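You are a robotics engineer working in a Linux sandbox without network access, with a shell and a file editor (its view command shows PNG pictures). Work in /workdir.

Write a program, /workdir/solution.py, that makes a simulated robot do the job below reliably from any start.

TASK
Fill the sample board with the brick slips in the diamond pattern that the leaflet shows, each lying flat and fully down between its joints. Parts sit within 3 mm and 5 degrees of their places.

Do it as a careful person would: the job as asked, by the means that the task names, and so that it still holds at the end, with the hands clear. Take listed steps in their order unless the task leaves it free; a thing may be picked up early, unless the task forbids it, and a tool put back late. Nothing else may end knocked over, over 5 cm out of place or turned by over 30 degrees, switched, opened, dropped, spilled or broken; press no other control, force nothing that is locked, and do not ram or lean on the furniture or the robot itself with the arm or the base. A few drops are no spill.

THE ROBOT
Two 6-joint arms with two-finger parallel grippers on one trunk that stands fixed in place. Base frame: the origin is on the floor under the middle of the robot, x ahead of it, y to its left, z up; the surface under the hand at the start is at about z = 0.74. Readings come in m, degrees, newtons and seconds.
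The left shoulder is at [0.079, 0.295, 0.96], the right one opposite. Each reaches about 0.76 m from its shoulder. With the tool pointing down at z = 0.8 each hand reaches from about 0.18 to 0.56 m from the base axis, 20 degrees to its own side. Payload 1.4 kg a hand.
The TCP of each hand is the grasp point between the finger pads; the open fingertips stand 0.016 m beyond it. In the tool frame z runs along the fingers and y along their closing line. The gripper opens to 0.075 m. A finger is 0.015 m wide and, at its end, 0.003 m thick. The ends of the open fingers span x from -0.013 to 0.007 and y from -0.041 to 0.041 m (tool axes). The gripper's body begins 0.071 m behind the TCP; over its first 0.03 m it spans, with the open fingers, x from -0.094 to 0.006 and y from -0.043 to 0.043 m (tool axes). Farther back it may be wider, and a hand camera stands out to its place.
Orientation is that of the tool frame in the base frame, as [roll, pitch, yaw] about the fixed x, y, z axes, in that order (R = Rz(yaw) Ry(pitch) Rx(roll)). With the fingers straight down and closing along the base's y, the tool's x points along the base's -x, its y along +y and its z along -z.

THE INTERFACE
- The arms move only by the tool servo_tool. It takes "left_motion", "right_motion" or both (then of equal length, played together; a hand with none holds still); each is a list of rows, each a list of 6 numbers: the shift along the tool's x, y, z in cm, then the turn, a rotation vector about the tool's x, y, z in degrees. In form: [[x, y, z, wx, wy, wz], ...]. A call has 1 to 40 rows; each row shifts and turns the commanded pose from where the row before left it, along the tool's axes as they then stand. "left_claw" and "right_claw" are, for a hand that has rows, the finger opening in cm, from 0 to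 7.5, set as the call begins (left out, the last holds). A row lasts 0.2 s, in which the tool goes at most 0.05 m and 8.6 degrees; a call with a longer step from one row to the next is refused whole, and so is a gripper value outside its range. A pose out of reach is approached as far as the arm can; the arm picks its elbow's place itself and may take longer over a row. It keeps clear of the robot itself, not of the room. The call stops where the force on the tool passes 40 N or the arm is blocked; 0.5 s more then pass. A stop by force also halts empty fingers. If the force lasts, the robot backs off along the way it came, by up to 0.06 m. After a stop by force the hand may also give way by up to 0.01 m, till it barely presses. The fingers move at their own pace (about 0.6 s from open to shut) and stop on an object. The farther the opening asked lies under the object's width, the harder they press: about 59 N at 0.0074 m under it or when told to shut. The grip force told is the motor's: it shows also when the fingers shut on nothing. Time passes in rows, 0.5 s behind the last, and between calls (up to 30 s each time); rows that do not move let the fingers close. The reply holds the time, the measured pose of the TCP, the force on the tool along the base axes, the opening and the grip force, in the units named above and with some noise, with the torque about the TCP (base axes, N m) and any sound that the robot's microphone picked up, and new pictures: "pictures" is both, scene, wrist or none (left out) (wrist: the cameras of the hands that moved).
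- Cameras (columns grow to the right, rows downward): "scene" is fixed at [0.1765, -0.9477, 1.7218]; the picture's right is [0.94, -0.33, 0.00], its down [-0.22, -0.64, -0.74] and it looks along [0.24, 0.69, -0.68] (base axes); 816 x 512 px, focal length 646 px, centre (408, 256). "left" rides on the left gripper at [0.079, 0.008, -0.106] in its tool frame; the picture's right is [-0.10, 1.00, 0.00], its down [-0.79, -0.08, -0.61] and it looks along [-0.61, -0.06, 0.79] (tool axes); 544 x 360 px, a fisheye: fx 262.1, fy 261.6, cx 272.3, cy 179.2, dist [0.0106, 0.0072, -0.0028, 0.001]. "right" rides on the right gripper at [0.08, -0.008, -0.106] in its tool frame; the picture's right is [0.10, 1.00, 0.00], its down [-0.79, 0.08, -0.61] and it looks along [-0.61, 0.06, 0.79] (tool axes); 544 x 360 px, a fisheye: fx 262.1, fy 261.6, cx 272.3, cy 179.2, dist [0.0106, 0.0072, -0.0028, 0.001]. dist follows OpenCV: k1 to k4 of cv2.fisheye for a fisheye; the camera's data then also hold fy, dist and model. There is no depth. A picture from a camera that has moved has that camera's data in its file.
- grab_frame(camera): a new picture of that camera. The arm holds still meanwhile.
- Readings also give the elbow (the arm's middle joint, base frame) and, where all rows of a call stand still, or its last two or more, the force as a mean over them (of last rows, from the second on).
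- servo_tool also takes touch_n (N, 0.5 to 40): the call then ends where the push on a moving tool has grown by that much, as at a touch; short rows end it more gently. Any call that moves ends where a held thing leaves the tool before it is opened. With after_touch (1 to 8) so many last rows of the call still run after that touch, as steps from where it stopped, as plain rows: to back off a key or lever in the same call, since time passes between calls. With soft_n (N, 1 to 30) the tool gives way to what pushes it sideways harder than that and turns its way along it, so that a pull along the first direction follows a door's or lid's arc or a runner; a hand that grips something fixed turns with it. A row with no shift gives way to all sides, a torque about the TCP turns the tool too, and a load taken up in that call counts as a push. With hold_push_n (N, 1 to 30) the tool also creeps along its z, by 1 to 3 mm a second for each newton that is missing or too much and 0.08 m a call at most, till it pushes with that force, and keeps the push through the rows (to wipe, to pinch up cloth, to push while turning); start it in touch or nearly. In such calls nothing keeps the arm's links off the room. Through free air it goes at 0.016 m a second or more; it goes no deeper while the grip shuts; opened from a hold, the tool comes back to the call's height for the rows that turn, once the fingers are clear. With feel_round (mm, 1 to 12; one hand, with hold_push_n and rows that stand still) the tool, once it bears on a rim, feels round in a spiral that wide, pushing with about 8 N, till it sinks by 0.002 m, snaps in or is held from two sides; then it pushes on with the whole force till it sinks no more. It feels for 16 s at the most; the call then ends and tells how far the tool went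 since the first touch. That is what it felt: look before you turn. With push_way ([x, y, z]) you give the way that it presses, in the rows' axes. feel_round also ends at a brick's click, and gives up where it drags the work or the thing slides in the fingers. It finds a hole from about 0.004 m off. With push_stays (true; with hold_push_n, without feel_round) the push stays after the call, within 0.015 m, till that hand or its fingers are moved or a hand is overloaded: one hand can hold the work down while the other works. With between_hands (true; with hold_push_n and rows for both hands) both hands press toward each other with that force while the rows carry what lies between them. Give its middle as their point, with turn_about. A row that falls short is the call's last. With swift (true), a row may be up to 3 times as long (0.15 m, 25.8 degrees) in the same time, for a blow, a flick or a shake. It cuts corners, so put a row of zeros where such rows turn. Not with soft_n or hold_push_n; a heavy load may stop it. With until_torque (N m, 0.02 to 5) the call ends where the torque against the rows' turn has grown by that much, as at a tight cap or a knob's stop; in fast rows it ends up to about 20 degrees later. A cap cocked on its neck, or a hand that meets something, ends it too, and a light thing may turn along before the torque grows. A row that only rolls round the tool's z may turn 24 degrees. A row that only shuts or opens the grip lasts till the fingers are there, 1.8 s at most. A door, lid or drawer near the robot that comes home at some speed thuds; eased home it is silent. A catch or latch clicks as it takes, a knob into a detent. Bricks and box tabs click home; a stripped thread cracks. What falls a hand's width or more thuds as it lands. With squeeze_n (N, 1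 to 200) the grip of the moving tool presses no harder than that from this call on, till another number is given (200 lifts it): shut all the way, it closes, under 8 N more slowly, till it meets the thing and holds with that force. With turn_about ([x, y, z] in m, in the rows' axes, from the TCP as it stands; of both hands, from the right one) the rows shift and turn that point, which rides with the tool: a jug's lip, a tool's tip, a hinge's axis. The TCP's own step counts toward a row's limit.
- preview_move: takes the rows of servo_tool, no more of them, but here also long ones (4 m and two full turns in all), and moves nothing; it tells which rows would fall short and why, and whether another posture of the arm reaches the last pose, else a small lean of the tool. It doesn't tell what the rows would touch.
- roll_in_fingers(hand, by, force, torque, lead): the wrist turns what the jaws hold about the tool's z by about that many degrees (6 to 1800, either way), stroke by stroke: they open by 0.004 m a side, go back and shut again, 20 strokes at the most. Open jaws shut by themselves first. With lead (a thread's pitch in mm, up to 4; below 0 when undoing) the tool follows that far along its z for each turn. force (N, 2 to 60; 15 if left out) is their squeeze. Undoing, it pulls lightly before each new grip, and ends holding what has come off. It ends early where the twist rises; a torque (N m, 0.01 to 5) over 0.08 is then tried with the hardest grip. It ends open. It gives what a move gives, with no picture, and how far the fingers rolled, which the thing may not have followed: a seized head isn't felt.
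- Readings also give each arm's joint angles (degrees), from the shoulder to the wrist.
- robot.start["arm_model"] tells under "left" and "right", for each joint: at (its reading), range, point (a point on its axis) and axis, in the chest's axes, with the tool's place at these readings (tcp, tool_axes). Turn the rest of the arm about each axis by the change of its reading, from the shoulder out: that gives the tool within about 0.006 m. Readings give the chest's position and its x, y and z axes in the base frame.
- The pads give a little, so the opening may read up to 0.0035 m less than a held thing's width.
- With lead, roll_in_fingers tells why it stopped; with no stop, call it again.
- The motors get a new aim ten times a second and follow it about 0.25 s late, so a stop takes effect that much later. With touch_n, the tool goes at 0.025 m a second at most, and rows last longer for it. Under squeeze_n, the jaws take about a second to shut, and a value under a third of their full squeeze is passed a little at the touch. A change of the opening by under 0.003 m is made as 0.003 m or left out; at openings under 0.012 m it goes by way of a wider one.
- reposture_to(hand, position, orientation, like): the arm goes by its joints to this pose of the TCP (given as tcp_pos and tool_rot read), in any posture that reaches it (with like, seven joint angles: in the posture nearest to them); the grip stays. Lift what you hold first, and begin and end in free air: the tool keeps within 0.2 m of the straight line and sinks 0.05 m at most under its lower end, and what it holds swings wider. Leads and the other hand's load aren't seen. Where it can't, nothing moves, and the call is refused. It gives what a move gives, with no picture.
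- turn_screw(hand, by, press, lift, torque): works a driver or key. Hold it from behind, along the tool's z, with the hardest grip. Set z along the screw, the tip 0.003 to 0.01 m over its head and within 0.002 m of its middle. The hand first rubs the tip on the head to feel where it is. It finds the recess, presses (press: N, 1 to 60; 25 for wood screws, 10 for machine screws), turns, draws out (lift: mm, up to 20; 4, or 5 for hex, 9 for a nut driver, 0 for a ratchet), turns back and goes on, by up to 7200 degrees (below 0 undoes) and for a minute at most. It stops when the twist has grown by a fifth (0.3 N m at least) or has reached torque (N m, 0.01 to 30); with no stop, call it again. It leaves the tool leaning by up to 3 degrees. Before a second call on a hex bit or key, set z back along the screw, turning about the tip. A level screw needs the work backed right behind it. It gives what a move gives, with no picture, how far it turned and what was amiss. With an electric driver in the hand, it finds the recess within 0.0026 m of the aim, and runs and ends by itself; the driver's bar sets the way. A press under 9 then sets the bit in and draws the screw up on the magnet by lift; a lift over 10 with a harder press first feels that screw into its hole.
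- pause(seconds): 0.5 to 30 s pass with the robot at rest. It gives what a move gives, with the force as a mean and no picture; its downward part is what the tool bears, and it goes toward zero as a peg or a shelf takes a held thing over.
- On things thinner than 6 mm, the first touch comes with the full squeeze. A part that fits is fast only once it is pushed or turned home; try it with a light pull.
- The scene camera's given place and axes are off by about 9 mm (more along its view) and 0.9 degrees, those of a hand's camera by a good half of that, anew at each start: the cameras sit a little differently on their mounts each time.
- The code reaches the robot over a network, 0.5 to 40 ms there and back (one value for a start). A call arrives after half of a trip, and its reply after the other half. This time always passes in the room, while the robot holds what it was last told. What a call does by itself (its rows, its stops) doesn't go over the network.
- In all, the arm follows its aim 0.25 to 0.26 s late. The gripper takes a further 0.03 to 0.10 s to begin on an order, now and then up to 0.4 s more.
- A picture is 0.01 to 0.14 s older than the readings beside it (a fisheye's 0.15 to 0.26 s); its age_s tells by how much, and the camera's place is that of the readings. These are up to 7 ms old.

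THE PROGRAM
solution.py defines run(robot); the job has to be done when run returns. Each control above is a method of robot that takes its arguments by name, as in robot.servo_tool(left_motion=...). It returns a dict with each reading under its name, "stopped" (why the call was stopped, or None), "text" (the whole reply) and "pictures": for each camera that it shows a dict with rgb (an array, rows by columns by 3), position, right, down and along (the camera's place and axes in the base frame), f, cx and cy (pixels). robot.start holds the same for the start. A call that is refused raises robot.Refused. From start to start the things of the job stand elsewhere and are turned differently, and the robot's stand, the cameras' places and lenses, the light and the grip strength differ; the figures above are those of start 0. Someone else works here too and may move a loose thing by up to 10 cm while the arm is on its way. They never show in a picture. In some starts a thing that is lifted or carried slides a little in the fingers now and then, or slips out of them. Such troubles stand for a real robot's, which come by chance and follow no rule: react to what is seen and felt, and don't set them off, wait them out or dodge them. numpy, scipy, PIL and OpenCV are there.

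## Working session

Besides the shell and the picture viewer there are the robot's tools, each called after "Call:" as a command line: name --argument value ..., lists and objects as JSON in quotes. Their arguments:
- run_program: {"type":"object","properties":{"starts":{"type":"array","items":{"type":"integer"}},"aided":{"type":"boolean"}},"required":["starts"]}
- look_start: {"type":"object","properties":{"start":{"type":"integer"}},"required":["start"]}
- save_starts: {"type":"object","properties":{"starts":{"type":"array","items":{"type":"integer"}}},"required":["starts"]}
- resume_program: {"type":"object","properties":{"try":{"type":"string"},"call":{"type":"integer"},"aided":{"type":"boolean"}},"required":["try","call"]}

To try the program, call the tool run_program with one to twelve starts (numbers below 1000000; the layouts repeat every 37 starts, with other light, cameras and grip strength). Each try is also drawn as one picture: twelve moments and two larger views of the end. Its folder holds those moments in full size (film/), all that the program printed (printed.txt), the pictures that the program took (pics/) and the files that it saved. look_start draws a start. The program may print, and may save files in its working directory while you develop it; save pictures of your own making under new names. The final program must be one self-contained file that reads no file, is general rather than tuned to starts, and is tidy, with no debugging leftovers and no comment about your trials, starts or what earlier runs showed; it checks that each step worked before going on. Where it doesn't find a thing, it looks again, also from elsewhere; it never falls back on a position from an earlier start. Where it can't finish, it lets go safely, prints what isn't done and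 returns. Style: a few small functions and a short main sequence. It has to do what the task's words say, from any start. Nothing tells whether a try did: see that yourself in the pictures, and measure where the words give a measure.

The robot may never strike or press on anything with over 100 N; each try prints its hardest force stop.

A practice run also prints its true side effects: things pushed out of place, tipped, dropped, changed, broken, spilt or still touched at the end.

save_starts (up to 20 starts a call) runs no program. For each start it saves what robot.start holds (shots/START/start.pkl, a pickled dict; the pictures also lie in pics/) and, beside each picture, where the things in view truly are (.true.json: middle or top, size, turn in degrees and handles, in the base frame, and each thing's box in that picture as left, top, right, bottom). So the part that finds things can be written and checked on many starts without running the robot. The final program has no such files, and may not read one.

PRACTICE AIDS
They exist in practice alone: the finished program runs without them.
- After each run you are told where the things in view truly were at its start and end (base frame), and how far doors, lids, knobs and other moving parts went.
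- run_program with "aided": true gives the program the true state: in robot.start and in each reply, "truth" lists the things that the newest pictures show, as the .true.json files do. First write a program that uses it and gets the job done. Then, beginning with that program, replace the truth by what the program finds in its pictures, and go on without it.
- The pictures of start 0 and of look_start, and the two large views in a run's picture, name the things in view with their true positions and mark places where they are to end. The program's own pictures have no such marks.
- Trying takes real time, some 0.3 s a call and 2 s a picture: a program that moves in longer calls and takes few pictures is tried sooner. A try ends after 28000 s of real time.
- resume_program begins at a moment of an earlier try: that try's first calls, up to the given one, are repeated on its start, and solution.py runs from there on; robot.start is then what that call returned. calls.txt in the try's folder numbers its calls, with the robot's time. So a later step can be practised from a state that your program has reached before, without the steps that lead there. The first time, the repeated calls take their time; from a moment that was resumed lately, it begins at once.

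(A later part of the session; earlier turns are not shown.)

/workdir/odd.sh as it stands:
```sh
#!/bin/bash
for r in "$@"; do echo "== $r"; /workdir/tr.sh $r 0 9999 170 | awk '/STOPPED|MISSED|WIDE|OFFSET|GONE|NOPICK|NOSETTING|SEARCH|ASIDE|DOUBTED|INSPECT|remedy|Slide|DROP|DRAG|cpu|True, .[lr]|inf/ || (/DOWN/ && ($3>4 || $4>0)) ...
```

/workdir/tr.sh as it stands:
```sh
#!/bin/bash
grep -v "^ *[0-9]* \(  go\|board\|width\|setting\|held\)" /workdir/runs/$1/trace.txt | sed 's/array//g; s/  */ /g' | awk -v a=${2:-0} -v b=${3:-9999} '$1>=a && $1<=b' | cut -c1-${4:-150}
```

```bash
cd /workdir && ./odd.sh 039_start134 | cut -c1-170 | head -150
```

```text
== 039_start134
 62 STOPPED stopped in row 8 (left hand): the held thing left the tool; the commanded pose is now the measured one []
 63 GONE
194 STOPPED stopped in row 5 (left hand): the held thing left the tool; the commanded pose is now the measured one []
194 NOSETTING False
269 CHOSE grey 3 7.691 ('Slide', False, 'left', ([232.6, 134.6, -13.6, 0.4, -0.1, 88.2]))
269 ASIDE
272 CHOSE grey 3 7.645 ('Slide', False, 'left', ([231.4, 134.3, -13.5, -0.2, 0.1, 87.6]))
276 DRAG [ 1.4 -7.1 1.4 0.7 0.8 -0.6] [-51.3 48.7 -4.3] [-46. 46. 0.] [2.8, -3.3, 6.8]
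279 CHOSE grey 3 5.787 ('Slide', False, 'left', ([204.3, 164.8, -13.2, 0.2, -0.5, 85.5]))
283 DRAG [ 8.1 -5.4 0.8 0.8 1.6 -0.7] [-3.4 73.9 -2.2] [ 0. 65. 0.] [1.3, -4.8, 5.8]
286 CHOSE grey 3 4.521 ('Slide', False, 'left', ([208.9, 203.7, -12.2, 0.1, -0.1, 83.6]))
290 STOPPED stopped in row 34 (left hand): the force on the tool passed its limit at 40 N (the readings are from after the stop); the commanded pose is now the measured o
290 DRAG [ 8.4 -43.4 10.7 7.8 1.8 -1.5] [-84. 58.5 -21.6] [-46. 46. 0.] [1.3, -0.1, 0.5]
294 CHOSE grey 3 4.087 ('Slide', False, 'left', ([197.8, 220.3, -14.6, 0.1, -0.4, 84.3]))
299 DRAG [-9.3 41.3 9.5 -8.7 -2.3 -0.1] [-82.6 58. -19.8] [-46. 46. 0.] [2.1, -0.4, 3.9]
302 CHOSE grey 3 3.787 ('Slide', False, 'left', ([193.4, 227.9, -14.5, -0.1, 0.1, 88.3]))
306 DRAG [-0.8 5.1 1.4 -1.6 -0.1 -0. ] [-58.1 23.2 -2.6] [-53.6 22.2 0. ] [5.2, -1.9, 8.9]
331 SEARCH
368 CHOSE grey 3 3.927 ('Slide', False, 'right', ([-138.7, -276.5, -12.8, -0.1, -0.6, 94. ]))
368 ASIDE
370 CHOSE grey 3 3.837 ('Slide', False, 'right', ([-141.6, -275.7, -11.8, -0. , 0.1, 94.5]))
374 DRAG [-43.9 26.7 4.1 -5.1 -9.7 1. ] [112.1 12.2 -16.9] [ 65. 0. 0.] [-1.8, 0.3, 0.3]
377 CHOSE grey 3 3.287 ('Slide', False, 'right', ([-109.2, -272.8, -13. , -0.3, -0.4, 92.5]))
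381 DRAG [ 5.9 5.6 1.4 -0.9 0.9 0.1] [ 50.1 2.5 0.2] [ 58. 0. 0.] [-6.4, 0.3, 10.9]
455 CHOSE yellow 4 9.667 ('Slide', False, 'left', ([-145.5, 267.1, -12.5, -0. , 0.3, 87.4]))
455 ASIDE
458 CHOSE yellow 4 9.493 ('Slide', False, 'left', ([-146.9, 266.7, -13.2, 0.4, 0.6, 87.7]))
460 STOPPED None ["left hand out of reach, approached as far as the arm can: row 2 (row 2: the arm would meet the robot's body; short by 0.011 m and 1.0 degrees)"]
463 DRAG [-30.3 -0.5 4.5 -0.3 -6.5 -0.2] [ 82.1 27.3 -21. ] [ 60.1 24.9 0. ] [-3.6, -2.5, 4.7]
467 CHOSE yellow 4 7.597 ('Slide', False, 'left', ([-126.7, 273.2, -12.8, 0.1, 0.5, 87.9]))
471 DRAG [-41.9 -1.8 4. 0.4 -9.1 0. ] [101.1 4. -21.3] [ 65. 0. 0.] [-4.0, 1.3, 2.5]
498 CHOSE red 4 5.467 ('Slide', False, 'right', ([-123.8, -425.2, -11.7, -0.2, 1.1, 110.8]))
498 ASIDE
501 CHOSE red 4 5.467 ('Slide', False, 'right', ([-123.9, -423.8, -11.8, -0.2, -0.1, 111.2]))
505 DRAG [-7.1 1.4 -0.9 -0.8 -1.4 -0.4] [65. -1.6 -0.9] [ 58. 0. 0.] [-5.1, 1.3, 8.6]
531 CHOSE red 4 9.199 ('Slide', False, 'right', ([ 247.6, -206.7, -11.3, -0.2, -0.1, 68.8]))
531 ASIDE
533 CHOSE red 4 8.990 ('Slide', False, 'right', ([ 247. , -207.3, -11.3, -0.2, -0.2, 68.6]))
538 DRAG [ 5.6 11.6 -1.2 -2.4 1. 0.8] [-55.6 -54.4 -1.9] [-46. -46. 0.] [3.3, 2.8, 6.7]
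541 CHOSE red 4 7.348 ('Slide', False, 'right', ([ 222.3, -235.7, -11.3, -0.1, -0.1, 69.3]))
545 DRAG [ 7.7 6.6 -0.4 -1.1 1.4 0.8] [-29.4 -69. -1.3] [-24.9 -60.1 0. ] [3.5, 3.9, 6.0]
548 CHOSE red 4 5.006 ('Carry', True, 'right', ([ 214.2, -272.3, -12.2, 0.1, -0.1, 71. ]))
550 CHOSE red 4 4.535 ('Carry', True, 'right', ([ 212.9, -274.9, -11.8, -0.2, 0.1, 70.6]))
599 CHOSE red 4 9.776 ('Slide', False, 'left', ([-119.7, 113.2, 5.7, 3.6, -6.6, 88.5]))
599 ASIDE
602 CHOSE red 4 9.750 ('Slide', False, 'left', ([-120. , 113.2, 5. , 6.5, -3.7, 88.9]))
607 DRAG [-50.2 18.1 9.1 -5. -1.3 0.4] [75.5 76.8 -9.1] [ 24.9 60.1 0. ] [0.5, -0.7, -0.5]
610 CHOSE red 4 9.840 ('Slide', False, 'left', ([-119.8, 112.8, 4.7, 6.8, -4. , 89.4]))
614 DRAG [-48.2 27.5 9.1 -4.9 -1. 0.5] [77.6 77.4 -9.1] [ 24.9 60.1 0. ] [1.7, -1.5, -0.1]
617 CHOSE red 4 10.037 ('Slide', False, 'left', ([-119.9, 113. , 4.8, 6.2, -4.2, 89.5]))
621 DRAG [ -2.7 -13.1 -5.5 3.5 -0. -0.7] [ 28. 46.1 2.5] [ 24.9 60.1 0. ] [-1.2, -7.7, 12.0]
624 CHOSE red 4 10.127 ('Slide', False, 'left', ([-119.5, 118. , 5.9, 6.2, -4.5, 89.6]))
628 DRAG [ -2.4 -12.7 -2.9 3.5 -0.6 -0.2] [ 25.6 47. 2.2] [ 24.9 60.1 0. ] [-1.2, -7.7, 11.0]
631 CHOSE red 4 8.750 ('Slide', False, 'left', ([-119.4, 122.5, 6.8, 0.1, 0.3, 90.2]))
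635 DRAG [-50.5 14.7 7.7 -4.6 -2.2 0.6] [75.2 75.3 -7.7] [ 24.9 60.1 0. ] [1.7, -0.6, -0.7]
638 CHOSE red 4 10.377 ('Slide', False, 'left', ([-120.1, 117.3, 6.1, 6.3, -4.7, 89.9]))
642 DRAG [-1.3 -8.8 -2.9 2.2 0.9 -0.2] [ 31.4 53.5 1. ] [ 24.9 60.1 0. ] [-1.2, -5.9, 11.3]
645 CHOSE red 4 10.547 ('Slide', False, 'left', ([-119.3, 118.6, 6.6, 6.4, -5.2, 89.5]))
649 DRAG [-3.7 -6.4 -5.5 2.6 -0. 0.1] [ 29.8 52.5 2. ] [ 24.9 60.1 0. ] [0.8, -7.2, 11.3]
652 CHOSE red 4 10.637 ('Slide', False, 'left', ([-119.5, 117.8, 5.6, 6.1, -4.4, 89.6]))
656 DRAG [ 0.1 -8. -3. 2.6 -0. -0. ] [ 24.6 51.9 2.8] [ 24.9 60.1 0. ] [-1.5, -5.7, 9.4]
661 CHOSE red 4 8.840 ('Slide', False, 'left', ([-119.7, 122.1, 7.8, 0.1, 0.7, 90.2]))
665 DRAG [-48.1 24.2 8.6 -4.8 -1.4 0.4] [76.3 76. -8.6] [ 24.9 60.1 0. ] [1.2, -0.7, -0.4]
668 CHOSE red 4 10.750 ('Slide', False, 'left', ([-120. , 117.7, 6.8, 6.2, -5. , 89.7]))
672 DRAG [-9.9 15.3 7. -3.9 -2.5 0.6] [34.9 75.3 -7. ] [ 24.9 60.1 0. ] [-0.3, -0.7, 0.8]
679 ASIDE
681 CHOSE red 4 10.840 ('Slide', False, 'left', ([-119.8, 116.2, 5.5, 6.1, -3.8, 89.7]))
685 DRAG [-7.7 15.7 7.9 -4.8 -1.3 0.7] [35.4 74. -7.9] [ 24.9 60.1 0. ] [1.5, -0.5, -0.2]
690 INSPECT
706 ASIDE
708 CHOSE red 4 10.887 ('Slide', False, 'left', ([-120.4, 115.7, 4.1, 7.5, -2.5, 90.1]))
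712 DRAG [ 9.1 -6.5 -5.3 2.7 2.3 0.2] [ 23.4 49.1 5.6] [ 24.9 60.1 0. ] [-2.4, -6.0, 11.6]
715 CHOSE red 4 10.887 ('Slide', False, 'left', ([-119.7, 117.7, 5.3, 6.6, -4. , 89.9]))
719 DRAG [ -9.8 -10.9 -3.3 2.4 -2.9 -0.1] [ 23. 45.5 3.3] [ 24.9 60.1 0. ] [0.1, -7.3, 12.7]
722 CHOSE red 4 11.037 ('Slide', False, 'left', ([-120. , 117.4, 4.3, 6.5, -3.7, 89.9]))
726 DRAG [-18.9 10.5 5.8 -2.5 -5.1 -0.2] [42.7 71.6 -7.1] [ 24.9 60.1 0. ] [-0.7, 0.2, 1.9]
733 CHOSE red 4 10.750 ('Slide', False, 'left', ([-119.6, 117.5, 7. , 6.4, -4.3, 89.6]))
737 DRAG [-56.5 3.9 8.3 -2.7 -5.1 -0.1] [102.5 49.4 -8.3] [ 46. 46. 0.] [0.6, -1.0, -0.1]
740 CHOSE red 4 11.037 ('Slide', False, 'left', ([-119.7, 117.3, 5.8, 6.5, -4.4, 89.3]))
744 DRAG [-18.9 9.1 9.8 -3.7 -4.4 0. ] [ 41.9 71. -11.2] [ 24.9 60.1 0. ] [0.2, -1.3, -0.3]
747 CHOSE red 4 11.037 ('Slide', False, 'left', ([-120. , 117.2, 4.3, 6.6, -4. , 90. ]))
751 DRAG [ -7.2 -18.5 -8.2 4.4 -0.8 -0.4] [ 32.9 40.5 3.2] [ 24.9 60.1 0. ] [-1.8, -9.2, 14.6]
754 CHOSE red 4 9.887 ('Slide', False, 'left', ([-119.4, 121.9, 7.7, -0.3, -1.2, 90.6]))
758 DRAG [-24.9 -9.7 3.7 1.3 -6.1 -0.3] [ 46.9 67.3 -13.6] [ 24.9 60.1 0. ] [0.8, -1.5, 5.7]
761 CHOSE red 4 11.062 ('Slide', False, 'left', ([-119.8, 117.6, 5.4, 7.5, -4. , 89.9]))
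765 DRAG [-2. -7. -6.5 1.6 -0.6 -0.1] [ 23.7 51.3 4.1] [ 24.9 60.1 0. ] [-0.4, -8.2, 11.7]
768 CHOSE red 4 11.127 ('Slide', False, 'left', ([-119.6, 117.9, 6.2, 6.4, -4.4, 89.8]))
772 DRAG [-20.7 15.6 7.3 -4.8 -5. 0.3] [ 45.5 72.2 -12.4] [ 24.9 60.1 0. ] [-0.4, -0.3, -0.3]
779 CHOSE red 4 11.127 ('Slide', False, 'left', ([-120.1, 116.8, 6.2, 6. , -4.2, 89.1]))
783 DRAG [ -4.6 -10.3 -2.9 2.6 -0.5 0. ] [ 28.1 48.9 1.6] [ 24.9 60.1 0. ] [-0.2, -5.5, 10.0]
786 CHOSE red 4 11.127 ('Slide', False, 'left', ([-119.4, 117.9, 6. , 6.2, -4.4, 89.8]))
790 DRAG [-20.6 13.7 4.4 -4.4 -5. 0.3] [45.8 70.2 -9.6] [ 24.9 60.1 0. ] [-0.5, -1.0, 0.6]
793 CHOSE red 4 11.127 ('Slide', False, 'left', ([-119.7, 117.7, 5.6, 7.3, -3.7, 89.8]))
797 DRAG [ -2.3 -15.2 -2.3 4.1 -0.2 -0.4] [ 24.9 44.6 1.6] [ 24.9 60.1 0. ] [-1.0, -7.7, 12.0]
802 CHOSE red 4 11.137 ('Slide', False, 'left', ([-120.2, 117. , 4.4, 6.6, -2.6, 90.7]))
806 DRAG [10. 2.6 -4.2 -1. 3.1 0.5] [ 22.5 50.4 5. ] [ 24.9 60.1 0. ] [-3.0, -6.3, 10.7]
809 CHOSE red 4 11.297 ('Slide', False, 'left', ([-119.5, 117.8, 5.6, 6.5, -4.5, 89.6]))
813 DRAG [-13.4 15.4 5.2 -4.2 -2.9 0.1] [ 42.8 63.8 -10.4] [ 24.9 60.1 0. ] [0.0, -0.5, 0.7]
816 CHOSE red 4 11.312 ('Slide', False, 'left', ([-119.9, 117.4, 4.9, 7.7, -3.5, 90. ]))
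820 DRAG [-13.1 -1.6 -3.3 0.6 -3.5 -0.7] [37.9 58.3 -3.3] [ 24.9 60.1 0. ] [-1.9, -0.6, 3.3]
823 CHOSE red 4 11.340 ('Slide', False, 'left', ([-119.6, 117.6, 5.3, 7.6, -3.2, 90.1]))
827 DRAG [-54. 8.8 10. -4.6 -3.3 0.2] [ 76.7 77.7 -10. ] [ 24.9 60.1 0. ] [2.2, -0.7, 0.3]
830 CHOSE red 4 11.403 ('Slide', False, 'left', ([-121.1, 116. , 4.8, 7.5, -3.5, 89.7]))
834 DRAG [-50.1 -20.3 5.5 4.9 -0.2 -0.8] [74.6 38.8 -5.5] [ 24.9 60.1 0. ] [-1.8, -11.0, 2.0]
837 CHOSE red 4 11.340 ('Slide', False, 'left', ([-120. , 117.4, 7.8, 6.4, -5.6, 89.7]))
841 DRAG [-29.4 -18.8 8.7 2.5 -2.3 -0.3] [78.1 32.2 -8.7] [ 46. 46. 0.] [-1.4, -7.5, 1.3]
844 CHOSE red 4 11.377 ('Slide', False, 'left', ([-119.9, 117.2, 5.8, 6.6, -4.1, 90. ]))
848 DRAG [-27.8 -2.6 8.2 -0.6 -7. -0.7] [ 46.5 74.2 -13.5] [ 24.9 60.1 0. ] [-0.6, -0.2, 0.2]
853 INSPECT
869 ASIDE
871 CHOSE red 4 11.377 ('Slide', False, 'left', ([-120. , 116.6, 5.8, 6.3, -4.4, 89.8]))
875 DRAG [ 0.7 -10.1 -2.9 2.5 1. -0.2] [ 30.5 51.2 1. ] [ 24.9 60.1 0. ] [-0.4, -4.7, 10.6]
878 CHOSE red 4 11.377 ('Slide', False, 'left', ([-119.5, 118. , 6.1, 6.9, -4.2, 89.8]))
882 DRAG [-20.7 0.3 9. -0.9 -5. -0. ] [ 38.9 72.6 -12.5] [ 24.9 60.1 0. ] [-0.4, -0.5, 3.3]
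885 CHOSE red 4 11.377 ('Slide', False, 'left', ([-119.3, 118.6, 6.5, 6.9, -4.7, 89.6]))
889 DRAG [-1.5 19.5 4.9 -5. 0.1 1.1] [40. 70.3 -8.6] [ 24.9 60.1 0. ] [-0.2, -0.2, 0.8]
892 CHOSE red 4 12.020 ('Slide', False, 'left', ([-119.8, 117.6, 5.1, 7.3, -3.8, 90.1]))
896 DRAG [-6. 15.8 8.2 -4.4 -1.1 0.6] [38.7 68.5 -9.5] [ 24.9 60.1 0. ] [0.1, -1.1, 0.4]
899 CHOSE red 4 11.403 ('Slide', False, 'left', ([-120. , 117.9, 4.9, 6.6, -4.6, 89.8]))
903 DRAG [ 3.4 -7.3 -2.6 2.4 0.7 -0.1] [ 22.3 53.1 4.1] [ 24.9 60.1 0. ] [-2.8, -5.5, 10.4]
908 CHOSE red 4 11.540 ('Slide', False, 'left', ([-119.8, 118.2, 6.9, 6.5, -4.3, 89.9]))
912 DRAG [-26.4 3.3 8.6 -1.8 -6.3 -0.4] [ 47.7 66.8 -14.7] [ 24.9 60.1 0. ] [-0.3, -0.6, 0.6]
919 CHOSE red 4 11.547 ('Slide', False, 'left', ([-120.2, 117.1, 6. , 5.8, -4.7, 89.3]))
923 DRAG [-20.6 -23.4 -3.9 5.4 -3.6 -0.5] [44.3 37.4 -9.7] [ 24.9 60.1 0. ] [-1.5, -10.4, 6.0]
926 CHOSE red 4 11.547 ('Slide', False, 'left', ([-119.5, 117.7, 6.5, 7. , -4. , 89.9]))
931 DRAG [-44. 4.8 0.4 -1.4 -6. -0.7] [ 67. 66.6 -12.1] [ 24.9 60.1 0. ] [0.0, -1.1, 1.8]
934 CHOSE red 4 12.068 ('Slide', False, 'left', ([-119.7, 117.7, 5.3, 7.6, -3.4, 90. ]))
938 DRAG [-30.5 -39.3 -3.6 9.8 -1.2 -0.8] [ 55. 20.5 3.6] [ 24.9 60.1 0. ] [-3.5, -14.6, 8.3]
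941 CHOSE red 4 12.119 ('Slide', False, 'left', ([-119.9, 117.8, 5.2, 6.5, -4.3, 90.4]))
945 DRAG [-38.6 -36.2 -0.8 11.1 -2.6 -1. ] [ 56.3 17.5 0.8] [ 24.9 60.1 0. ] [-4.3, -14.3, 7.5]
948 CHOSE red 4 11.637 ('Slide', False, 'left', ([-120. , 117.4, 5.1, 6.3, -4.1, 90.3]))
952 DRAG [-29.4 17.4 8.2 -4.5 -6.3 0.5] [ 50.9 72.9 -19.9] [ 24.9 60.1 0. ] [-1.2, -0.1, 0.8]
964 NOPICK
968 CHOSE red 4 11.637 ('Slide', False, 'left', ([-120.1, 116.7, 5.7, 6.6, -4.5, 89.6]))
972 DRAG [-1.1 -8.4 -3.4 2.6 0.2 -0.1] [ 25.7 51.3 2.7] [ 24.9 60.1 0. ] [-1.8, -6.7, 8.3]
975 CHOSE red 4 12.351 ('Slide', False, 'left', ([-119.7, 117.7, 5.1, 5.8, -4.4, 90.3]))
979 DRAG [ 8.1 16.9 6.9 -3.8 1.5 0.5] [28.1 78.5 -6.9] [ 24.9 60.1 0. ] [1.0, -1.6, -0.9]
984 CHOSE red 4 11.653 ('Slide', False, 'left', ([-120.3, 117.3, 4.2, 7.1, -3.5, 89.7]))
988 DRAG [12. -5.2 -4.4 1.6 3.5 0.5] [ 21.2 48.4 6.4] [ 24.9 60.1 0. ] [-3.5, -6.9, 9.4]
991 CHOSE red 4 11.653 ('Slide', False, 'left', ([-119.8, 117.7, 5. , 6.9, -3.7, 90. ]))
995 DRAG [ -6.3 -10.9 -2.9 3.2 -2. -0. ] [ 21.7 48.3 4.2] [ 24.9 60.1 0. ] [-0.7, -7.7, 9.9]
998 CHOSE red 4 11.637 ('Slide', False, 'left', ([-119.9, 117.9, 5.1, 7.3, -3.8, 89.9]))
1002 DRAG [-0.9 -8.1 -4.2 2.3 -0.7 0.2] [ 26. 51.7 3.4] [ 24.9 60.1 0. ] [-1.5, -5.6, 8.5]
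1007 CHOSE red 4 11.887 ('Slide', False, 'left', ([-120.3, 117.7, 5.3, 7. , -3.4, 90.3]))
1011 DRAG [-37.7 -8.4 6.7 0.3 -8.7 -0.6] [ 54.9 75.5 -19.9] [ 24.9 60.1 0. ] [-1.8, 0.6, 0.7]
1014 CHOSE red 4 11.871 ('Slide', False, 'left', ([-120.2, 117.3, 4.6, 7.1, -3.9, 89.7]))
1018 DRAG [-21. -11.4 5. 2.3 -5.9 -1.1] [45.7 68.9 -9.4] [ 24.9 60.1 0. ] [-0.9, -1.5, 1.2]
1021 INSPECT
1035 cpu 996.320
```

```bash
cd /workdir && ./odd.sh 039_start60 039_start97 039_start81 039_start93 039_start58 | cut -c1-170
```

```text
== 039_start60
 97 DOWN 5.334 0 [ 0. -0.6 0. ]
219 SEARCH
280 CHOSE grey 3 3.837 ('Slide', False, 'right', ([-137.6, -276.9, -11.5, 0. , 0.1, 94.3]))
280 ASIDE
283 CHOSE grey 3 3.837 ('Slide', False, 'right', ([-140.7, -276.8, -11.5, -0.1, 0.2, 94.3]))
287 DRAG [-2.5 5.5 0.2 -1.3 -0.7 -0.5] [68.7 4.5 -1.6] [ 65. 0. 0.] [-5.6, 0.9, 9.3]
311 CHOSE grey 3 7.656 ('Slide', False, 'left', ([232. , 134.4, -13.1, -0.2, -0.3, 87.6]))
311 ASIDE
314 CHOSE grey 3 7.663 ('Slide', False, 'left', ([232.2, 134.1, -13. , -0.4, 0.3, 87.4]))
318 DRAG [ 2.4 -6.1 1.7 1.1 0.8 -0.6] [-50.1 49.4 -4.1] [-46. 46. 0.] [3.6, -3.1, 7.5]
321 CHOSE grey 3 5.387 ('Slide', False, 'left', ([198.6, 174.4, -11.8, -0. , -0. , 87.1]))
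325 DRAG [ 3.4 -4. 2.9 0.4 0.8 -0.4] [-27.4 64. -3.9] [-24.9 60.1 0. ] [3.5, -3.7, 6.1]
328 CHOSE grey 3 3.738 ('Slide', False, 'left', ([188.5, 222.2, -12.7, 0.1, -0.3, 93.6]))
332 DRAG [ 8.8 4.4 0.6 -1.1 2.1 -0.4] [-49. 45.9 -2.8] [-41. 41. 0.] [4.7, -3.6, 7.6]
409 CHOSE yellow 4 9.664 ('Slide', False, 'left', ([-145.1, 267. , -12.7, -0.2, 0.1, 87.3]))
409 ASIDE
412 CHOSE yellow 4 9.543 ('Slide', False, 'left', ([-147.3, 266.9, -13. , 0.4, 0.6, 87.8]))
416 DRAG [-5.7 1.4 -1.2 -0.9 -1.1 0.4] [65.2 26.9 -2.3] [ 60.1 24.9 0. ] [-5.8, -3.3, 7.9]
441 CHOSE red 4 5.535 ('Slide', False, 'right', ([-123.3, -425.1, -12.1, -0. , 1. , 110.7]))
441 ASIDE
444 CHOSE red 4 5.535 ('Slide', False, 'right', ([-123. , -423.9, -11.7, 0.1, -0.1, 111. ]))
448 DRAG [-11.5 1.8 1.8 -0.6 -2.3 -0. ] [68.4 -2.7 -4.7] [ 58. 0. 0.] [-4.9, 0.1, 7.2]
473 CHOSE red 4 8.999 ('Slide', False, 'right', ([ 246.8, -207.2, -11.8, -0.2, 0.1, 68.6]))
473 ASIDE
475 CHOSE red 4 8.829 ('Slide', False, 'right', ([ 246.2, -207.2, -12.6, -0.2, -0.1, 68.4]))
481 DRAG [ 6.2 7.9 0.7 -1.1 1.5 0.8] [-50.9 -53.8 -3.9] [-46. -46. 0.] [2.5, 3.3, 7.9]
484 CHOSE red 4 6.594 ('Slide', False, 'right', ([ 212. , -252.3, -12.4, -0.3, -0.1, 68. ]))
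488 DRAG [ 2. 6.3 2.4 -1.6 0. 0.3] [-69.9 -3. -3.9] [-65. 0. 0.] [5.2, 0.5, 6.7]
514 INSPECT
526 cpu 330.861
== 039_start97
214 DOWN 10.645 0 [ 0.1 -0.4 0. ]
224 DOWN 11.411 0 [ 0.1 -0.6 0. ]
236 DOWN 7.703 0 [ 0.1 -0.7 0. ]
241 CHOSE remedy 0.000 [ -0.2 -113.5 5.4 -4.1 5.2 89.3] True [ 0. 17.5 0. ]
270 CHOSE grey 3 3.863 ('Slide', False, 'right', ([-139.7, -280.7, -12.8, -0.4, 0. , 93.7]))
270 ASIDE
272 CHOSE grey 3 3.837 ('Slide', False, 'right', ([-146. , -277.3, -12. , -0. , 0.2, 94.8]))
276 DRAG [-44.9 23.9 4.2 -4.8 -10. 0.7] [112.4 9.1 -16.7] [ 65. 0. 0.] [-1.3, -0.2, 0.1]
303 SEARCH
340 CHOSE grey 3 7.726 ('Slide', False, 'left', ([231.9, 133.7, -11.5, 0.1, -0.1, 87.6]))
340 ASIDE
342 CHOSE grey 3 7.612 ('Slide', False, 'left', ([231. , 134.8, -12.5, -0.3, 0.2, 87.6]))
346 DRAG [ 4. -8.6 1.1 1.7 0.7 -0.7] [-31.1 65.7 -4.6] [-24.9 60.1 0. ] [2.6, -3.7, 6.8]
349 CHOSE grey 3 6.340 ('Slide', False, 'left', ([223.7, 156. , -12.6, -0. , -0.3, 86.4]))
353 DRAG [ 7.2 -7. -0.1 1.5 2. -0.9] [-4.8 73.3 -2.9] [ 0. 65. 0.] [1.8, -3.1, 5.2]
356 CHOSE grey 3 6.435 ('Slide', False, 'left', ([227.1, 178.1, -11.9, 0.1, -0.2, 84.3]))
360 DRAG [ 9.6 -6.5 0.6 1.2 2.1 -0.9] [-4.1 75.4 -3.3] [ 0. 65. 0.] [1.9, -3.3, 6.1]
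363 CHOSE grey 3 5.702 ('Slide', False, 'left', ([231.2, 203.1, -11.7, 0. , -0.2, 83. ]))
367 DRAG [ 5. -10. 1.2 1.8 1.4 -0.6] [-33.6 66. -3.7] [-24.9 60.1 0. ] [2.1, -3.7, 7.2]
370 CHOSE grey 3 4.897 ('Slide', False, 'left', ([222.9, 230.2, -12.4, 0. , -0.1, 81.1]))
374 DRAG [10.9 -6.5 -1.1 0.8 2.7 -1. ] [-5.9 76.2 -1.8] [ 0. 65. 0.] [1.8, -2.9, 5.2]
377 CHOSE grey 3 4.627 ('Slide', False, 'left', ([225.2, 252.8, -12. , -0. , -0.2, 79.9]))
381 DRAG [-8.8 3.7 3.1 -0.3 -2.1 -0.8] [-2.1 73.8 -4.4] [ 0. 65. 0.] [-2.1, -3.8, 6.2]
454 CHOSE yellow 4 8.708 ('Slide', False, 'left', ([-142.8, 267.6, -10.7, -0.3, -0.1, 87.3]))
454 ASIDE
457 CHOSE yellow 4 9.370 ('Slide', False, 'left', ([-148.7, 265.7, -13.1, 0.3, 0.7, 87.8]))
459 STOPPED None ["left hand out of reach, approached as far as the arm can: row 2 (row 2: the arm would meet the robot's body; short by 0.01 m and 0.0 degrees)"]
460 STOPPED None ["left hand out of reach, approached as far as the arm can: row 1 (row 1: the arm would meet the robot's body; short by 0.006 m and 1.0 degrees)"]
464 CHOSE yellow 4 9.663 ('Slide', False, 'left', ([-151.1, 267.9, -10.6, 0.8, 0.1, 87.3]))
468 DRAG [-33. 41.2 -1.4 -9.4 -6.6 1.2] [ 92.7 59.1 -20.9] [ 46. 46. 0.] [-2.0, -1.1, 2.3]
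471 CHOSE yellow 4 8.275 ('Slide', False, 'left', ([-139.9, 273. , -12.7, 0.2, 0.3, 88.1]))
475 DRAG [-41.7 17.9 3. -4. -8.9 -0.7] [100.7 26. -20.4] [ 60.1 24.9 0. ] [-3.4, -1.1, 2.6]
478 CHOSE yellow 4 7.523 ('Slide', False, 'left', ([-119.5, 281. , -12.6, 0.3, 0.3, 89.1]))
482 DRAG [-2.3 0.4 1.4 -0.3 -0.2 -0.3] [59.3 0.7 -2.2] [ 58. 0. 0.] [-4.9, -0.1, 9.9]
506 CHOSE red 4 5.506 ('Slide', False, 'right', ([-123.6, -425.7, -11.9, -0.4, 0.9, 110.7]))
506 ASIDE
509 CHOSE red 4 5.506 ('Slide', False, 'right', ([-124.6, -422.8, -12.4, 0.2, -0.2, 111.1]))
513 DRAG [-1.7 0.8 0.8 -0.4 -0.5 0.3] [59.6 0.1 -1.2] [ 58. 0. 0.] [-6.5, 0.1, 9.2]
535 DOWN 6.435 0 [ 1. -0. 0.]
547 CHOSE red 4 9.326 ('Slide', False, 'right', ([ 247.4, -206.9, -12.4, -0. , -0.3, 68.6]))
547 ASIDE
549 CHOSE red 4 8.824 ('Slide', False, 'right', ([ 245.6, -206.7, -13. , -0.1, -0.1, 68.7]))
553 DRAG [ 4.9 6.1 0.6 -0.6 1.2 0.9] [-49.7 -52.1 -3.1] [-46. -46. 0.] [2.4, 2.6, 6.4]
556 CHOSE red 4 7.129 ('Slide', False, 'right', ([ 226.4, -232.9, -12.4, 0. , -0. , 69. ]))
560 DRAG [ 1.6 8.4 0.6 -1.3 0.5 0.1] [-66.8 -28.1 -4. ] [-60.1 -24.9 0. ] [0.9, 0.6, 8.4]
563 CHOSE red 4 6.575 ('Slide', False, 'right', ([ 203.2, -243.4, -12.9, -0. , -0. , 69. ]))
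569 DRAG [-0.3 44.1 10.3 -8.7 -0.6 0.3] [-104. -8.6 -21.4] [-65. 0. 0.] [3.0, 1.1, 4.4]
572 CHOSE red 4 6.213 ('Slide', False, 'right', ([ 184.4, -243.1, -12.9, -0.2, -0.1, 70. ]))
576 DRAG [54. 2.3 7.3 -0.8 10.8 0.1] [-114.4 -9.3 -21. ] [-65. 0. 0.] [2.7, 0.5, 4.2]
601 INSPECT
613 cpu 403.748
== 039_start81
269 CHOSE grey 3 3.927 ('Slide', False, 'right', ([-128.2, -260.8, -13.6, 0.1, -0.6, 96. ]))
269 ASIDE
271 CHOSE grey 3 3.639 ('Slide', False, 'right', ([-127.2, -261.9, -12.2, 0. , 0.1, 96.2]))
275 DRAG [-3.6 -4.4 -0.4 0.9 0.1 -0.3] [ 51.4 -47.7 -0.6] [ 46. -46. 0.] [-4.6, 2.1, 7.8]
348 CHOSE yellow 4 7.002 ('Slide', False, 'left', ([-127.6, 252.6, -11.8, 0.1, 0.7, 99.8]))
348 ASIDE
351 CHOSE yellow 4 7.003 ('Slide', False, 'left', ([-126.8, 252.6, -10.3, 0. , 0.3, 99.4]))
355 DRAG [-32.7 39.7 1. -8.5 -7.5 1.1] [108.9 32.5 -14.2] [ 60.1 24.9 0. ] [-1.7, 0.1, 1.0]
358 CHOSE yellow 4 6.346 ('Slide', False, 'left', ([-113.4, 258.5, -12.2, 0.3, 0.4, 100.7]))
362 DRAG [ 2.4 1.5 2.3 -0.3 0.4 -0.4] [55. 1.2 -1.6] [ 58. 0. 0.] [-6.3, 0.8, 9.8]
407 DOWN 6.676 0 [ 1. 0. 0.]
420 CHOSE red 4 7.033 ('Slide', False, 'right', ([-147.9, -402.9, -12.6, 0.2, 0.9, 73.2]))
420 ASIDE
423 CHOSE red 4 6.903 ('Slide', False, 'right', ([-146.5, -403.7, -12.2, 0.5, 0.5, 73.2]))
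428 DRAG [-10.2 -5.2 -0.9 1.1 -2.9 -0.5] [76. -3.1 -1.8] [ 65. 0. 0.] [-6.1, -0.7, 9.8]
455 INSPECT
467 cpu 181.826
== 039_start93
105 ASIDE
269 CHOSE grey 3 4.097 ('Slide', False, 'right', ([-130.8, -282.4, -14.2, -0.4, -0.1, 93.3]))
269 ASIDE
271 CHOSE grey 3 4.097 ('Slide', False, 'right', ([-126.6, -281.1, -13.1, 0.1, -0.6, 93.3]))
275 DRAG [-6.7 -1.6 -1. 0.6 -0.8 0.2] [71.5 1.8 -1.9] [ 65. 0. 0.] [-5.1, -0.5, 9.6]
349 CHOSE yellow 4 6.781 ('Slide', False, 'left', ([-139.8, 274.2, -13.2, -0.1, 0.5, 99.5]))
349 ASIDE
351 CHOSE yellow 4 6.604 ('Slide', False, 'left', ([-138.6, 273.7, -11.7, 0.4, 0.6, 99.2]))
355 DRAG [ 2.2 -0.4 3.7 0.6 0.9 0.4] [61.5 -0.9 -2.4] [ 65. 0. 0.] [-5.5, 0.0, 8.9]
381 CHOSE red 4 5.005 ('Carry', True, 'left', ([-135.1, 412.8, -13.4, 0.1, 0.4, 76.9]))
383 CHOSE red 4 4.211 ('Carry', True, 'left', ([-138.4, 411.6, -11.8, -0. , 0. , 77.1]))
427 CHOSE red 4 8.251 ('Slide', False, 'right', ([-145. , -416.5, -13.8, 0.2, 0.2, 78.9]))
427 ASIDE
430 CHOSE red 4 7.968 ('Slide', False, 'right', ([-144.3, -415.7, -12.6, 0.6, 0.4, 79.1]))
434 DRAG [-53. -3.7 3.5 -0.1 -11.6 0.4] [110.5 26.5 -17.1] [ 60.1 24.9 0. ] [-1.3, -0.1, 0.4]
437 CHOSE red 4 7.121 ('Slide', False, 'right', ([-123. , -416.7, -12.5, 0.3, 0.3, 78.2]))
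441 DRAG [-12.8 1.6 0.2 -0.3 -2.9 0.1] [76.9 -3.8 -3.5] [ 65. 0. 0.] [-4.3, 1.1, 8.0]
444 CHOSE red 4 3.833 ('Carry', True, 'right', ([ -66.7, -418.3, -11.3, 0.2, -0.1, 77.9]))
466 INSPECT
478 cpu 245.995
== 039_start58
171 CHOSE half 1 12.093 ('Slide', False, 'right', ([ 247.3, -357.3, -12.4, 0.2, 0.1, 124.6]))
171 ASIDE
173 CHOSE half 1 11.991 ('Slide', False, 'right', ([ 249.8, -359.3, -13.1, -0.1, -0.2, 121.4]))
179 DRAG [-5. -4.4 0.7 2. -0.8 0. ] [-69. -4.4 -3. ] [-65. 0. 0.] [4.9, -1.0, 4.3]
182 CHOSE half 1 10.345 ('Slide', False, 'right', ([ 217.7, -358.3, -12.5, -0.1, -0.1, 121.4]))
187 DRAG [ 4.5 0.1 0.9 0.3 1.1 0.3] [-67.6 -2.7 -2.6] [-65. 0. 0.] [4.9, 1.3, 5.4]
258 DOWN 4.077 0 [ 0. -0. 0.]
287 CHOSE grey 3 7.062 ('Slide', False, 'left', ([222.1, 246.6, -16.4, -0. , 0.2, 91.1]))
287 ASIDE
290 CHOSE grey 3 7.062 ('Slide', False, 'left', ([223. , 252.3, -12.6, -0.7, -0.1, 91.1]))
294 DRAG [ 0.9 29. 7.8 -4.5 0.2 0.1] [-84.2 2. -23. ] [-65. 0. 0.] [4.9, 0.0, 2.4]
297 CHOSE grey 3 7.062 ('Slide', False, 'left', ([212.2, 254.9, -12.8, 0.1, -0.2, 92.2]))
301 STOPPED stopped in row 33 (left hand): the force on the tool passed its limit at 40 N (the readings are from after the stop); the commanded pose is now the measured o
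301 DRAG [ 1.8 17.8 10.4 -4.4 0.7 0.5] [-73.8 -0.5 -18.7] [-65. 0. 0.] [1.0, -0.3, 0.5]
305 CHOSE grey 3 6.048 ('Slide', False, 'left', ([197.6, 254.1, -13.3, -0.1, -0.6, 98.6]))
310 DRAG [19. 18.1 5.3 -2.6 3.3 0.1] [-83.4 2.3 -19.4] [-65. 0. 0.] [4.5, -0.1, 2.9]
313 CHOSE remedy 0.636 [150.8 248.8 -0. 71.7 -65.2 -63.8] True [ 38.9 4.3 0. ]
320 CHOSE remedy 0.708 [151.2 249.6 0.9 71.9 -64.9 -63.9] True [ 38.8 4.4 0. ]
327 CHOSE remedy 0.785 [151.3 249.5 0.7 71.7 -65.1 -63.7] True [ 38.8 4.4 0. ]
335 CHOSE remedy 1.027 [151.3 249.3 0.3 71.5 -65.2 -63.7] True [ 38.8 4.3 0. ]
345 CHOSE remedy 1.137 [152.4 248.7 -0.2 71.7 -65.2 -64.1] True [ 38.9 4.2 0. ]
354 CHOSE remedy 1.270 [152.7 248.7 -0.7 72. -64.8 -64.1] True [ 38.8 4.4 0. ]
362 CHOSE remedy 1.440 [151.5 249.2 0. 71.5 -65. -63.9] True [-38.8 -4.3 0. ]
403 WIDE 0.623 239 [-1.1 2.3 1.6 -0.1 0.2 -0.1]
414 DOWN 4.196 0 [-1. 0. 0.]
471 NOPICK
522 INSPECT
534 cpu 300.889
```

```bash
cd /workdir && awk '$1>=548 && $1<=604' runs/039_start134/trace.txt | cut -c1-190; echo; awk '$1>=305 && $1<=372' runs/039_start58/trace.txt | cut -c1-190
```

```text
548 board 0.906 159 [ 0.   0.2  1.7  0.2 -0.1  0.1]
548 scan 1 [('red', 214, -272, -12, 0, 0, 71)]
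548 CHOSE red 4 5.006 ('Carry', True, 'right', array([ 214.2, -272.3,  -12.2,    0.1,   -0.1,   71. ]))
550 board 0.967 30 [ 0.8 -1.3 -0.5 -0.2  0.6 -0.6]
550 scan 1 [('red', 213, -275, -12, 0, 0, 71)]
550 CHOSE red 4 4.535 ('Carry', True, 'right', array([ 212.9, -274.9,  -11.8,   -0.2,    0.1,   70.6]))
551   go [-1.  -0.2  0.4  0.1  0.3 -0.1] [-0.1, -0.5, 1.3]
552   go [-0.5  0.2 -0.4  0.1 -0.3 -0.1] [-0.1, 0.7, 1.0]
553   go [-2.1 -0.2 -2.2  0.1  0.4 -0.1] [-1.2, 0.6, 0.9]
554   go [ 2.2 -0.1  3.1 -0.  -0.2  0.3] [-1.3, -0.6, -1.1]
555   go [-1.1 -0.1 -1.1 -0.1 -0.1 -0. ] [3.1, -1.0, -1.0]
556   go [ 0.2 -0.6  0.7  0.   0.3 -0. ] [-0.3, 0.9, 0.4]
557 width 0.050 59.200
559 held False 1.000 56 [ 1.1 -0.1 -0.2 -0.7  0.   0.2]
559 board 0.958 24 [ 0.6 -1.  -0.4 -0.1  0.4 -0.5]
561 setting 12.000 [  2.4   0.1  14.5 178.4  -0.5  18.8]
562 held False 1.000 56 [ 0.   0.1  0.3  0.2  0.1  0.1]
562 board 0.912 215 [ 0.3 -1.2  0.  -0.2  0.1 -0. ]
563   go [-1.6  0.8 -0.2  0.2  0.2  0.1] [-0.6, -1.4, -1.1]
564   go [ 0.   0.2  0.2  0.1  0.1 -0.2] [-0.8, -0.8, -1.0]
565   go [-1.4  0.5  0.  -0.1  0.1 -0. ] [-0.5, 0.2, -0.6]
566 held False 1.000 56 [ 0.  -0.   0.1 -0.2  0.1  0.1]
566 board 0.840 213 [ 0.  -0.1  0.2 -0.   0.1  0.1]
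567   go [ 0.5 -2.4 -2.8 -0.3  0.1 -0.1] [0.7, 0.5, -1.0]
568   go [ 0.   0.3  0.5 -0.1 -0.   0.1] [-1.2, -2.5, -2.3]
568 off [-0.3  2.9 13.3  0.  -0.1  0.1]
569   go [ 1.9  1.   7.5  0.2 -0.6  0.4] [0.4, 1.4, 0.8]
569 DOWN 3.977 0 [-1.  0.  0.]
573 board 0.822 332 [ 1.9 -1.3 -1.1 -0.3 -0.2 -0.6]
573 scan 1 [('red', -2, 1, 12, -4, 1, 90)]
573 CHOSE red 4 -0.112 ('Carry', False, 'right', array([-2.3,  0.9, 11.8, -3.6,  0.5, 89.6]))
575 board 0.855 282 [-1.   2.6  0.2  0.3 -0.   0.5]
575 scan 1 [('red', -3, 1, 13, 0, -1, 90)]
575 CHOSE red 4 -0.676 ('Carry', False, 'right', array([-2.7,  1.2, 12.8,  0.1, -0.6, 89.7]))
576   go [-2.3 -0.7 -2.3 -0.6  0.1  0.1] [-1.9, -1.4, 0.4]
577   go [-0.8 -0.2  1.  -0.2  0.1  0. ] [-1.0, -0.2, 1.0]
578   go [ 0.7  0.9  0.4  0.4 -0.3  0.3] [0.7, 1.4, 1.2]
579   go [ 0.4 -0.2  0.3 -0.1  0.1  0. ] [-0.6, -1.5, 0.3]
580 width 0.051 59.700
582 held False 0.859 71 [ 1.7  0.4 -0.1  6.1 -0.1 -1.8]
582 board 0.848 224 [ 1.8 -1.3  0.6  0.  -0.1 -0.4]
583 setting 6.000 [   2.3   -0.4   13.8 -172.7   -1.7   18.3]
584 held False 0.859 71 [ 0.5  0.1  0.2  0.9 -0.5 -0. ]
584 board 0.737 137 [-2.4  1.8 -1.   0.2  0.3  0.1]
585   go [ 0.1 -1.9  0.8 -0.1  0.  -0.2] [0.5, 0.2, -0.8]
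586   go [-0.2 -0.4  1.  -0.1  0.  -0. ] [-1.7, -2.9, -1.7]
587   go [-0.5  0.2  0.2  0.1  0.2 -0.1] [-1.6, -0.5, -1.5]
588 held False 0.930 71 [ 0.1  0.1  0.2  0.1 -0.1  0.1]
588 board 0.762 122 [ 0.5 -0.6  0.2  0.  -0.2 -0.1]
589   go [-0.5 -0.3 -0.1  0.   0.   0. ] [-0.1, -1.7, -1.8]
590   go [ 0.5  1.2  0.1 -0.1  0.1  0. ] [-2.0, -1.6, -1.7]
591   go [ 0.5  0.9 -1.7  0.1  0.  -0.1] [1.8, 2.0, -3.0]
592   go [-1.3 -2.2 -0.3 -0.2  0.1 -0.1] [1.9, 3.2, -2.7]
593   go [ 0.6  0.5  2.6  0.1 -0.1 -0.1] [-1.9, -2.1, -0.7]
593 off [-0.6 -1.  15.6  0.1  0.1 -0.1]
594   go [-1.4  2.5  7.1  0.4 -0.2 -0.1] [-0.7, -0.8, 0.9]
594 DOWN 3.520 0 [ 1. -0.  0.]
597 board 0.699 156 [ 1.8  0.1 -0.2  0.1 -0.  -0.2]
597 CHECK red 4 0.110 4 0.903 True 2.168 12.234
599 board 0.847 300 [-0.5 -1.5  0.3 -0.5 -0.2 -0.1]
599 CHECK red 4 0.110 4 0.831 True 4.358 6.960
599 scan 1 [('red', -120, 113, 6, 4, -7, 89)]
599 CHOSE red 4 9.776 ('Slide', False, 'left', array([-119.7,  113.2,    5.7,    3.6,   -6.6,   88.5]))
599 ASIDE
602 board 0.717 276 [-1.7 -0.8 -0.5  0.1  0.2 -0.2]
602 CHECK red 4 0.110 4 0.973 True 2.620 10.777
602 scan 1 [('red', -120, 113, 5, 6, -4, 89)]
602 CHOSE red 4 9.750 ('Slide', False, 'left', array([-120. ,  113.2,    5. ,    6.5,   -3.7,   88.9]))
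604   go [ 0.7 -2.5  1.1 -0.1 -0.1 -0.1] [1.2, 0.2, 1.2]

305 board 0.872 117 [-1.5 -0.1 -0.9  0.3 -0.3  0.1]
305 scan 6 [('grey', 198, 254, -13, 0, -1, 99)]
305 CHOSE grey 3 6.048 ('Slide', False, 'left', array([197.6, 254.1, -13.3,  -0.1,  -0.6,  98.6]))
307   go [-0.6  0.3  3.5 -0.1  0.   0.2] [0.0, -0.4, 1.5]
308   go [-0.8 -0.1 -2.4 -0.   0.7  0.2] [-0.7, -0.1, 0.4]
310 DRAG [19.  18.1  5.3 -2.6  3.3  0.1] [-83.4   2.3 -19.4] [-65.   0.   0.] [4.5, -0.1, 2.9]
313 board 0.847 118 [ 0.8  0.1  0.5  0.1 -0.  -0. ]
313 scan 6 [('grey', 151, 249, 0, 72, -65, -64)]
313 CHOSE remedy 0.636 [150.8 248.8  -0.   71.7 -65.2 -63.8] True [ 38.9   4.3   0. ]
315   go [ 0.1 -0.1  1.1  0.1  0.1  0.1] [0.5, -0.4, 0.9]
316   go [-0.3  0.1  0.6  0.1  0.2  0.1] [-0.5, -0.5, 0.8]
317   go [ 0.  -0.1 -1.8  0.  -0.4 -0. ] [2.8, -0.9, 0.4]
317   go [-38.8  -4.4   0.2   0.   -0.4  -0. ] [2.8, -0.9, 0.4]
320 board 0.879 141 [-2.2  0.1 -0.7  0.1 -0.1  0. ]
320 scan 6 [('grey', 151, 250, 1, 72, -65, -64)]
320 CHOSE remedy 0.708 [151.2 249.6   0.9  71.9 -64.9 -63.9] True [ 38.8   4.4   0. ]
322   go [ 1.8 -0.3  2.9  0.2 -0.3  0. ] [-1.1, 0.3, 0.9]
323   go [-0.7 -0.1 -1.2  0.   0.3  0.1] [-0.1, 0.7, 0.5]
324   go [-1.   0.2 -2.3 -0.1  0.1  0.1] [-2.1, 0.1, 0.8]
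324   go [-39.9  -4.2  -0.3  -0.1   0.1   0.1] [-2.1, 0.1, 0.8]
327 board 0.842 133 [ 2.1  0.   0.4 -0.  -0.5  0.3]
327 scan 6 [('grey', 151, 250, 1, 72, -65, -64)]
327 CHOSE remedy 0.785 [151.3 249.5   0.7  71.7 -65.1 -63.7] True [ 38.8   4.4   0. ]
329   go [-0.8  0.6 -2.2 -0.1  0.3  0.3] [-1.1, 0.5, 0.0]
330   go [-2.  -1.  -6.6  0.   0.4 -0.2] [1.1, 0.1, -0.1]
331   go [ 2.4  0.4  5.3 -0.  -0.   0.1] [-3.7, -0.1, 0.8]
332   go [ 0.8  0.2  1.9 -0.  -0.3  0.2] [3.0, 0.1, -0.9]
332   go [-38.   -4.2   3.9  -0.   -0.3   0.2] [3.0, 0.1, -0.9]
335 board 0.865 133 [ 0.4  0.5  0.2  0.  -0.3  0.2]
335 scan 6 [('grey', 151, 249, 0, 72, -65, -64)]
335 CHOSE remedy 1.027 [151.3 249.3   0.3  71.5 -65.2 -63.7] True [ 38.8   4.3   0. ]
337   go [ 1.3 -0.2  1.1  0.3  0.  -0.1] [-0.8, 0.3, -0.4]
338   go [ 1.  -1.   3.3 -0.4 -0.4 -0.1] [2.7, -1.0, -0.1]
339   go [-3.1  0.1 -4.3 -0.1  0.4  0. ] [-2.0, -0.6, 0.3]
340   go [ 0.9 -0.1 -1.3  0.1  0.2  0. ] [-2.7, 0.5, 0.3]
340   go [-37.9  -4.4   0.7   0.1   0.2   0. ] [-2.7, 0.5, 0.3]
343 board 0.000 0 [ 0.  0.  0.  0.  0.  0.]
343 scan 5 [('yellow', -28, 418, -11, 0, 0, 97), ('half', 46, 374, -11, 0, 0, -91), ('half', 48, 446, -11, 0, 0, 103), ('red', -115, 395, -12, 0, 0, 97)]
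345 board 0.948 97 [ 0.8 -0.4 -0.6  0.  -0.3  0.3]
345 scan 6 [('grey', 152, 249, 0, 72, -65, -64)]
345 CHOSE remedy 1.137 [152.4 248.7  -0.2  71.7 -65.2 -64.1] True [ 38.9   4.2   0. ]
347   go [-1.2 -1.2  0.   0.1  0.   0.1] [0.6, -1.0, 0.7]
348   go [ 0.2  0.7  0.4  0.1  0.2  0.2] [0.2, -0.1, -0.7]
349   go [ 1.2 -0.5  0.2 -0.2  0.1 -0.2] [-0.1, -0.9, 1.6]
349   go [-37.7  -4.7   2.2  -0.2   0.1  -0.2] [-0.1, -0.9, 1.6]
352 board 0.000 1 [ 0.  0.  0.  0.  0.  0.]
352 scan 6 [('yellow', -27, 418, -11, 0, 0, 98), ('half', 46, 374, -12, 0, 0, -92), ('red', -116, 395, -12, 0, 0, 97), ('red', 51, 394, 3, -1, -9, 84)]
354 board 0.941 102 [ 0.2 -0.1  0.  -0.  -0.2  0.1]
354 scan 7 [('grey', 153, 249, -1, 72, -65, -64)]
354 CHOSE remedy 1.270 [152.7 248.7  -0.7  72.  -64.8 -64.1] True [ 38.8   4.4   0. ]
356   go [-0.1 -1.1  4.4 -0.3 -0.3  0.4] [-1.2, 0.5, 0.0]
357   go [ 0.4  0.5 -2.2 -0.  -0.3  0.2] [0.4, -0.2, 1.1]
358   go [-2.2  0.4 -4.1  0.3  1.  -0.3] [-2.0, 0.5, 0.2]
359   go [-0.3  0.  -0.9  0.   0.   0.1] [1.2, -0.3, -1.2]
359   go [-39.   -4.4   1.1   0.    0.    0.1] [1.2, -0.3, -1.2]
362 board 0.857 133 [-0.7 -0.1  0.7 -0.  -0.2  0.1]
362 scan 7 [('grey', 151, 249, 0, 72, -65, -64)]
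362 CHOSE remedy 1.440 [151.5 249.2   0.   71.5 -65.  -63.9] True [-38.8  -4.3   0. ]
364   go [-1.5 -0.6 -0.4  0.1  0.2 -0. ] [0.3, 0.2, 1.9]
365   go [ 0.4  0.1 -0.5 -0.1  0.2  0.1] [2.2, -0.5, 0.9]
366   go [-0.3 -0.1  0.2 -0.  -0.2  0.2] [-0.3, 0.1, 1.8]
367   go [ 0.7  1.5  1.3 -0.3  0.2  0.3] [3.3, 1.2, 0.0]
370 board 0.865 126 [ 0.9  1.1  0.   0.2 -0.3  0.3]
370 scan 7 [('grey', 115, 245, -13, 0, -1, 97)]
370 CHOSE grey 3 0.470 ('Carry', False, 'left', array([115.1, 245.3, -12.9,   0.4,  -0.7,  97.5]))
372 board 0.857 21 [ 1.1  2.8 -0.6  0.2  0.2  0.4]
372 scan 7 [('grey', 114, 251, -15, 0, 0, 97)]
372 CHOSE grey 3 -0.028 ('Carry', False, 'left', array([113.9, 250.8, -14.9,  -0.3,   0.4,  97. ]))
```

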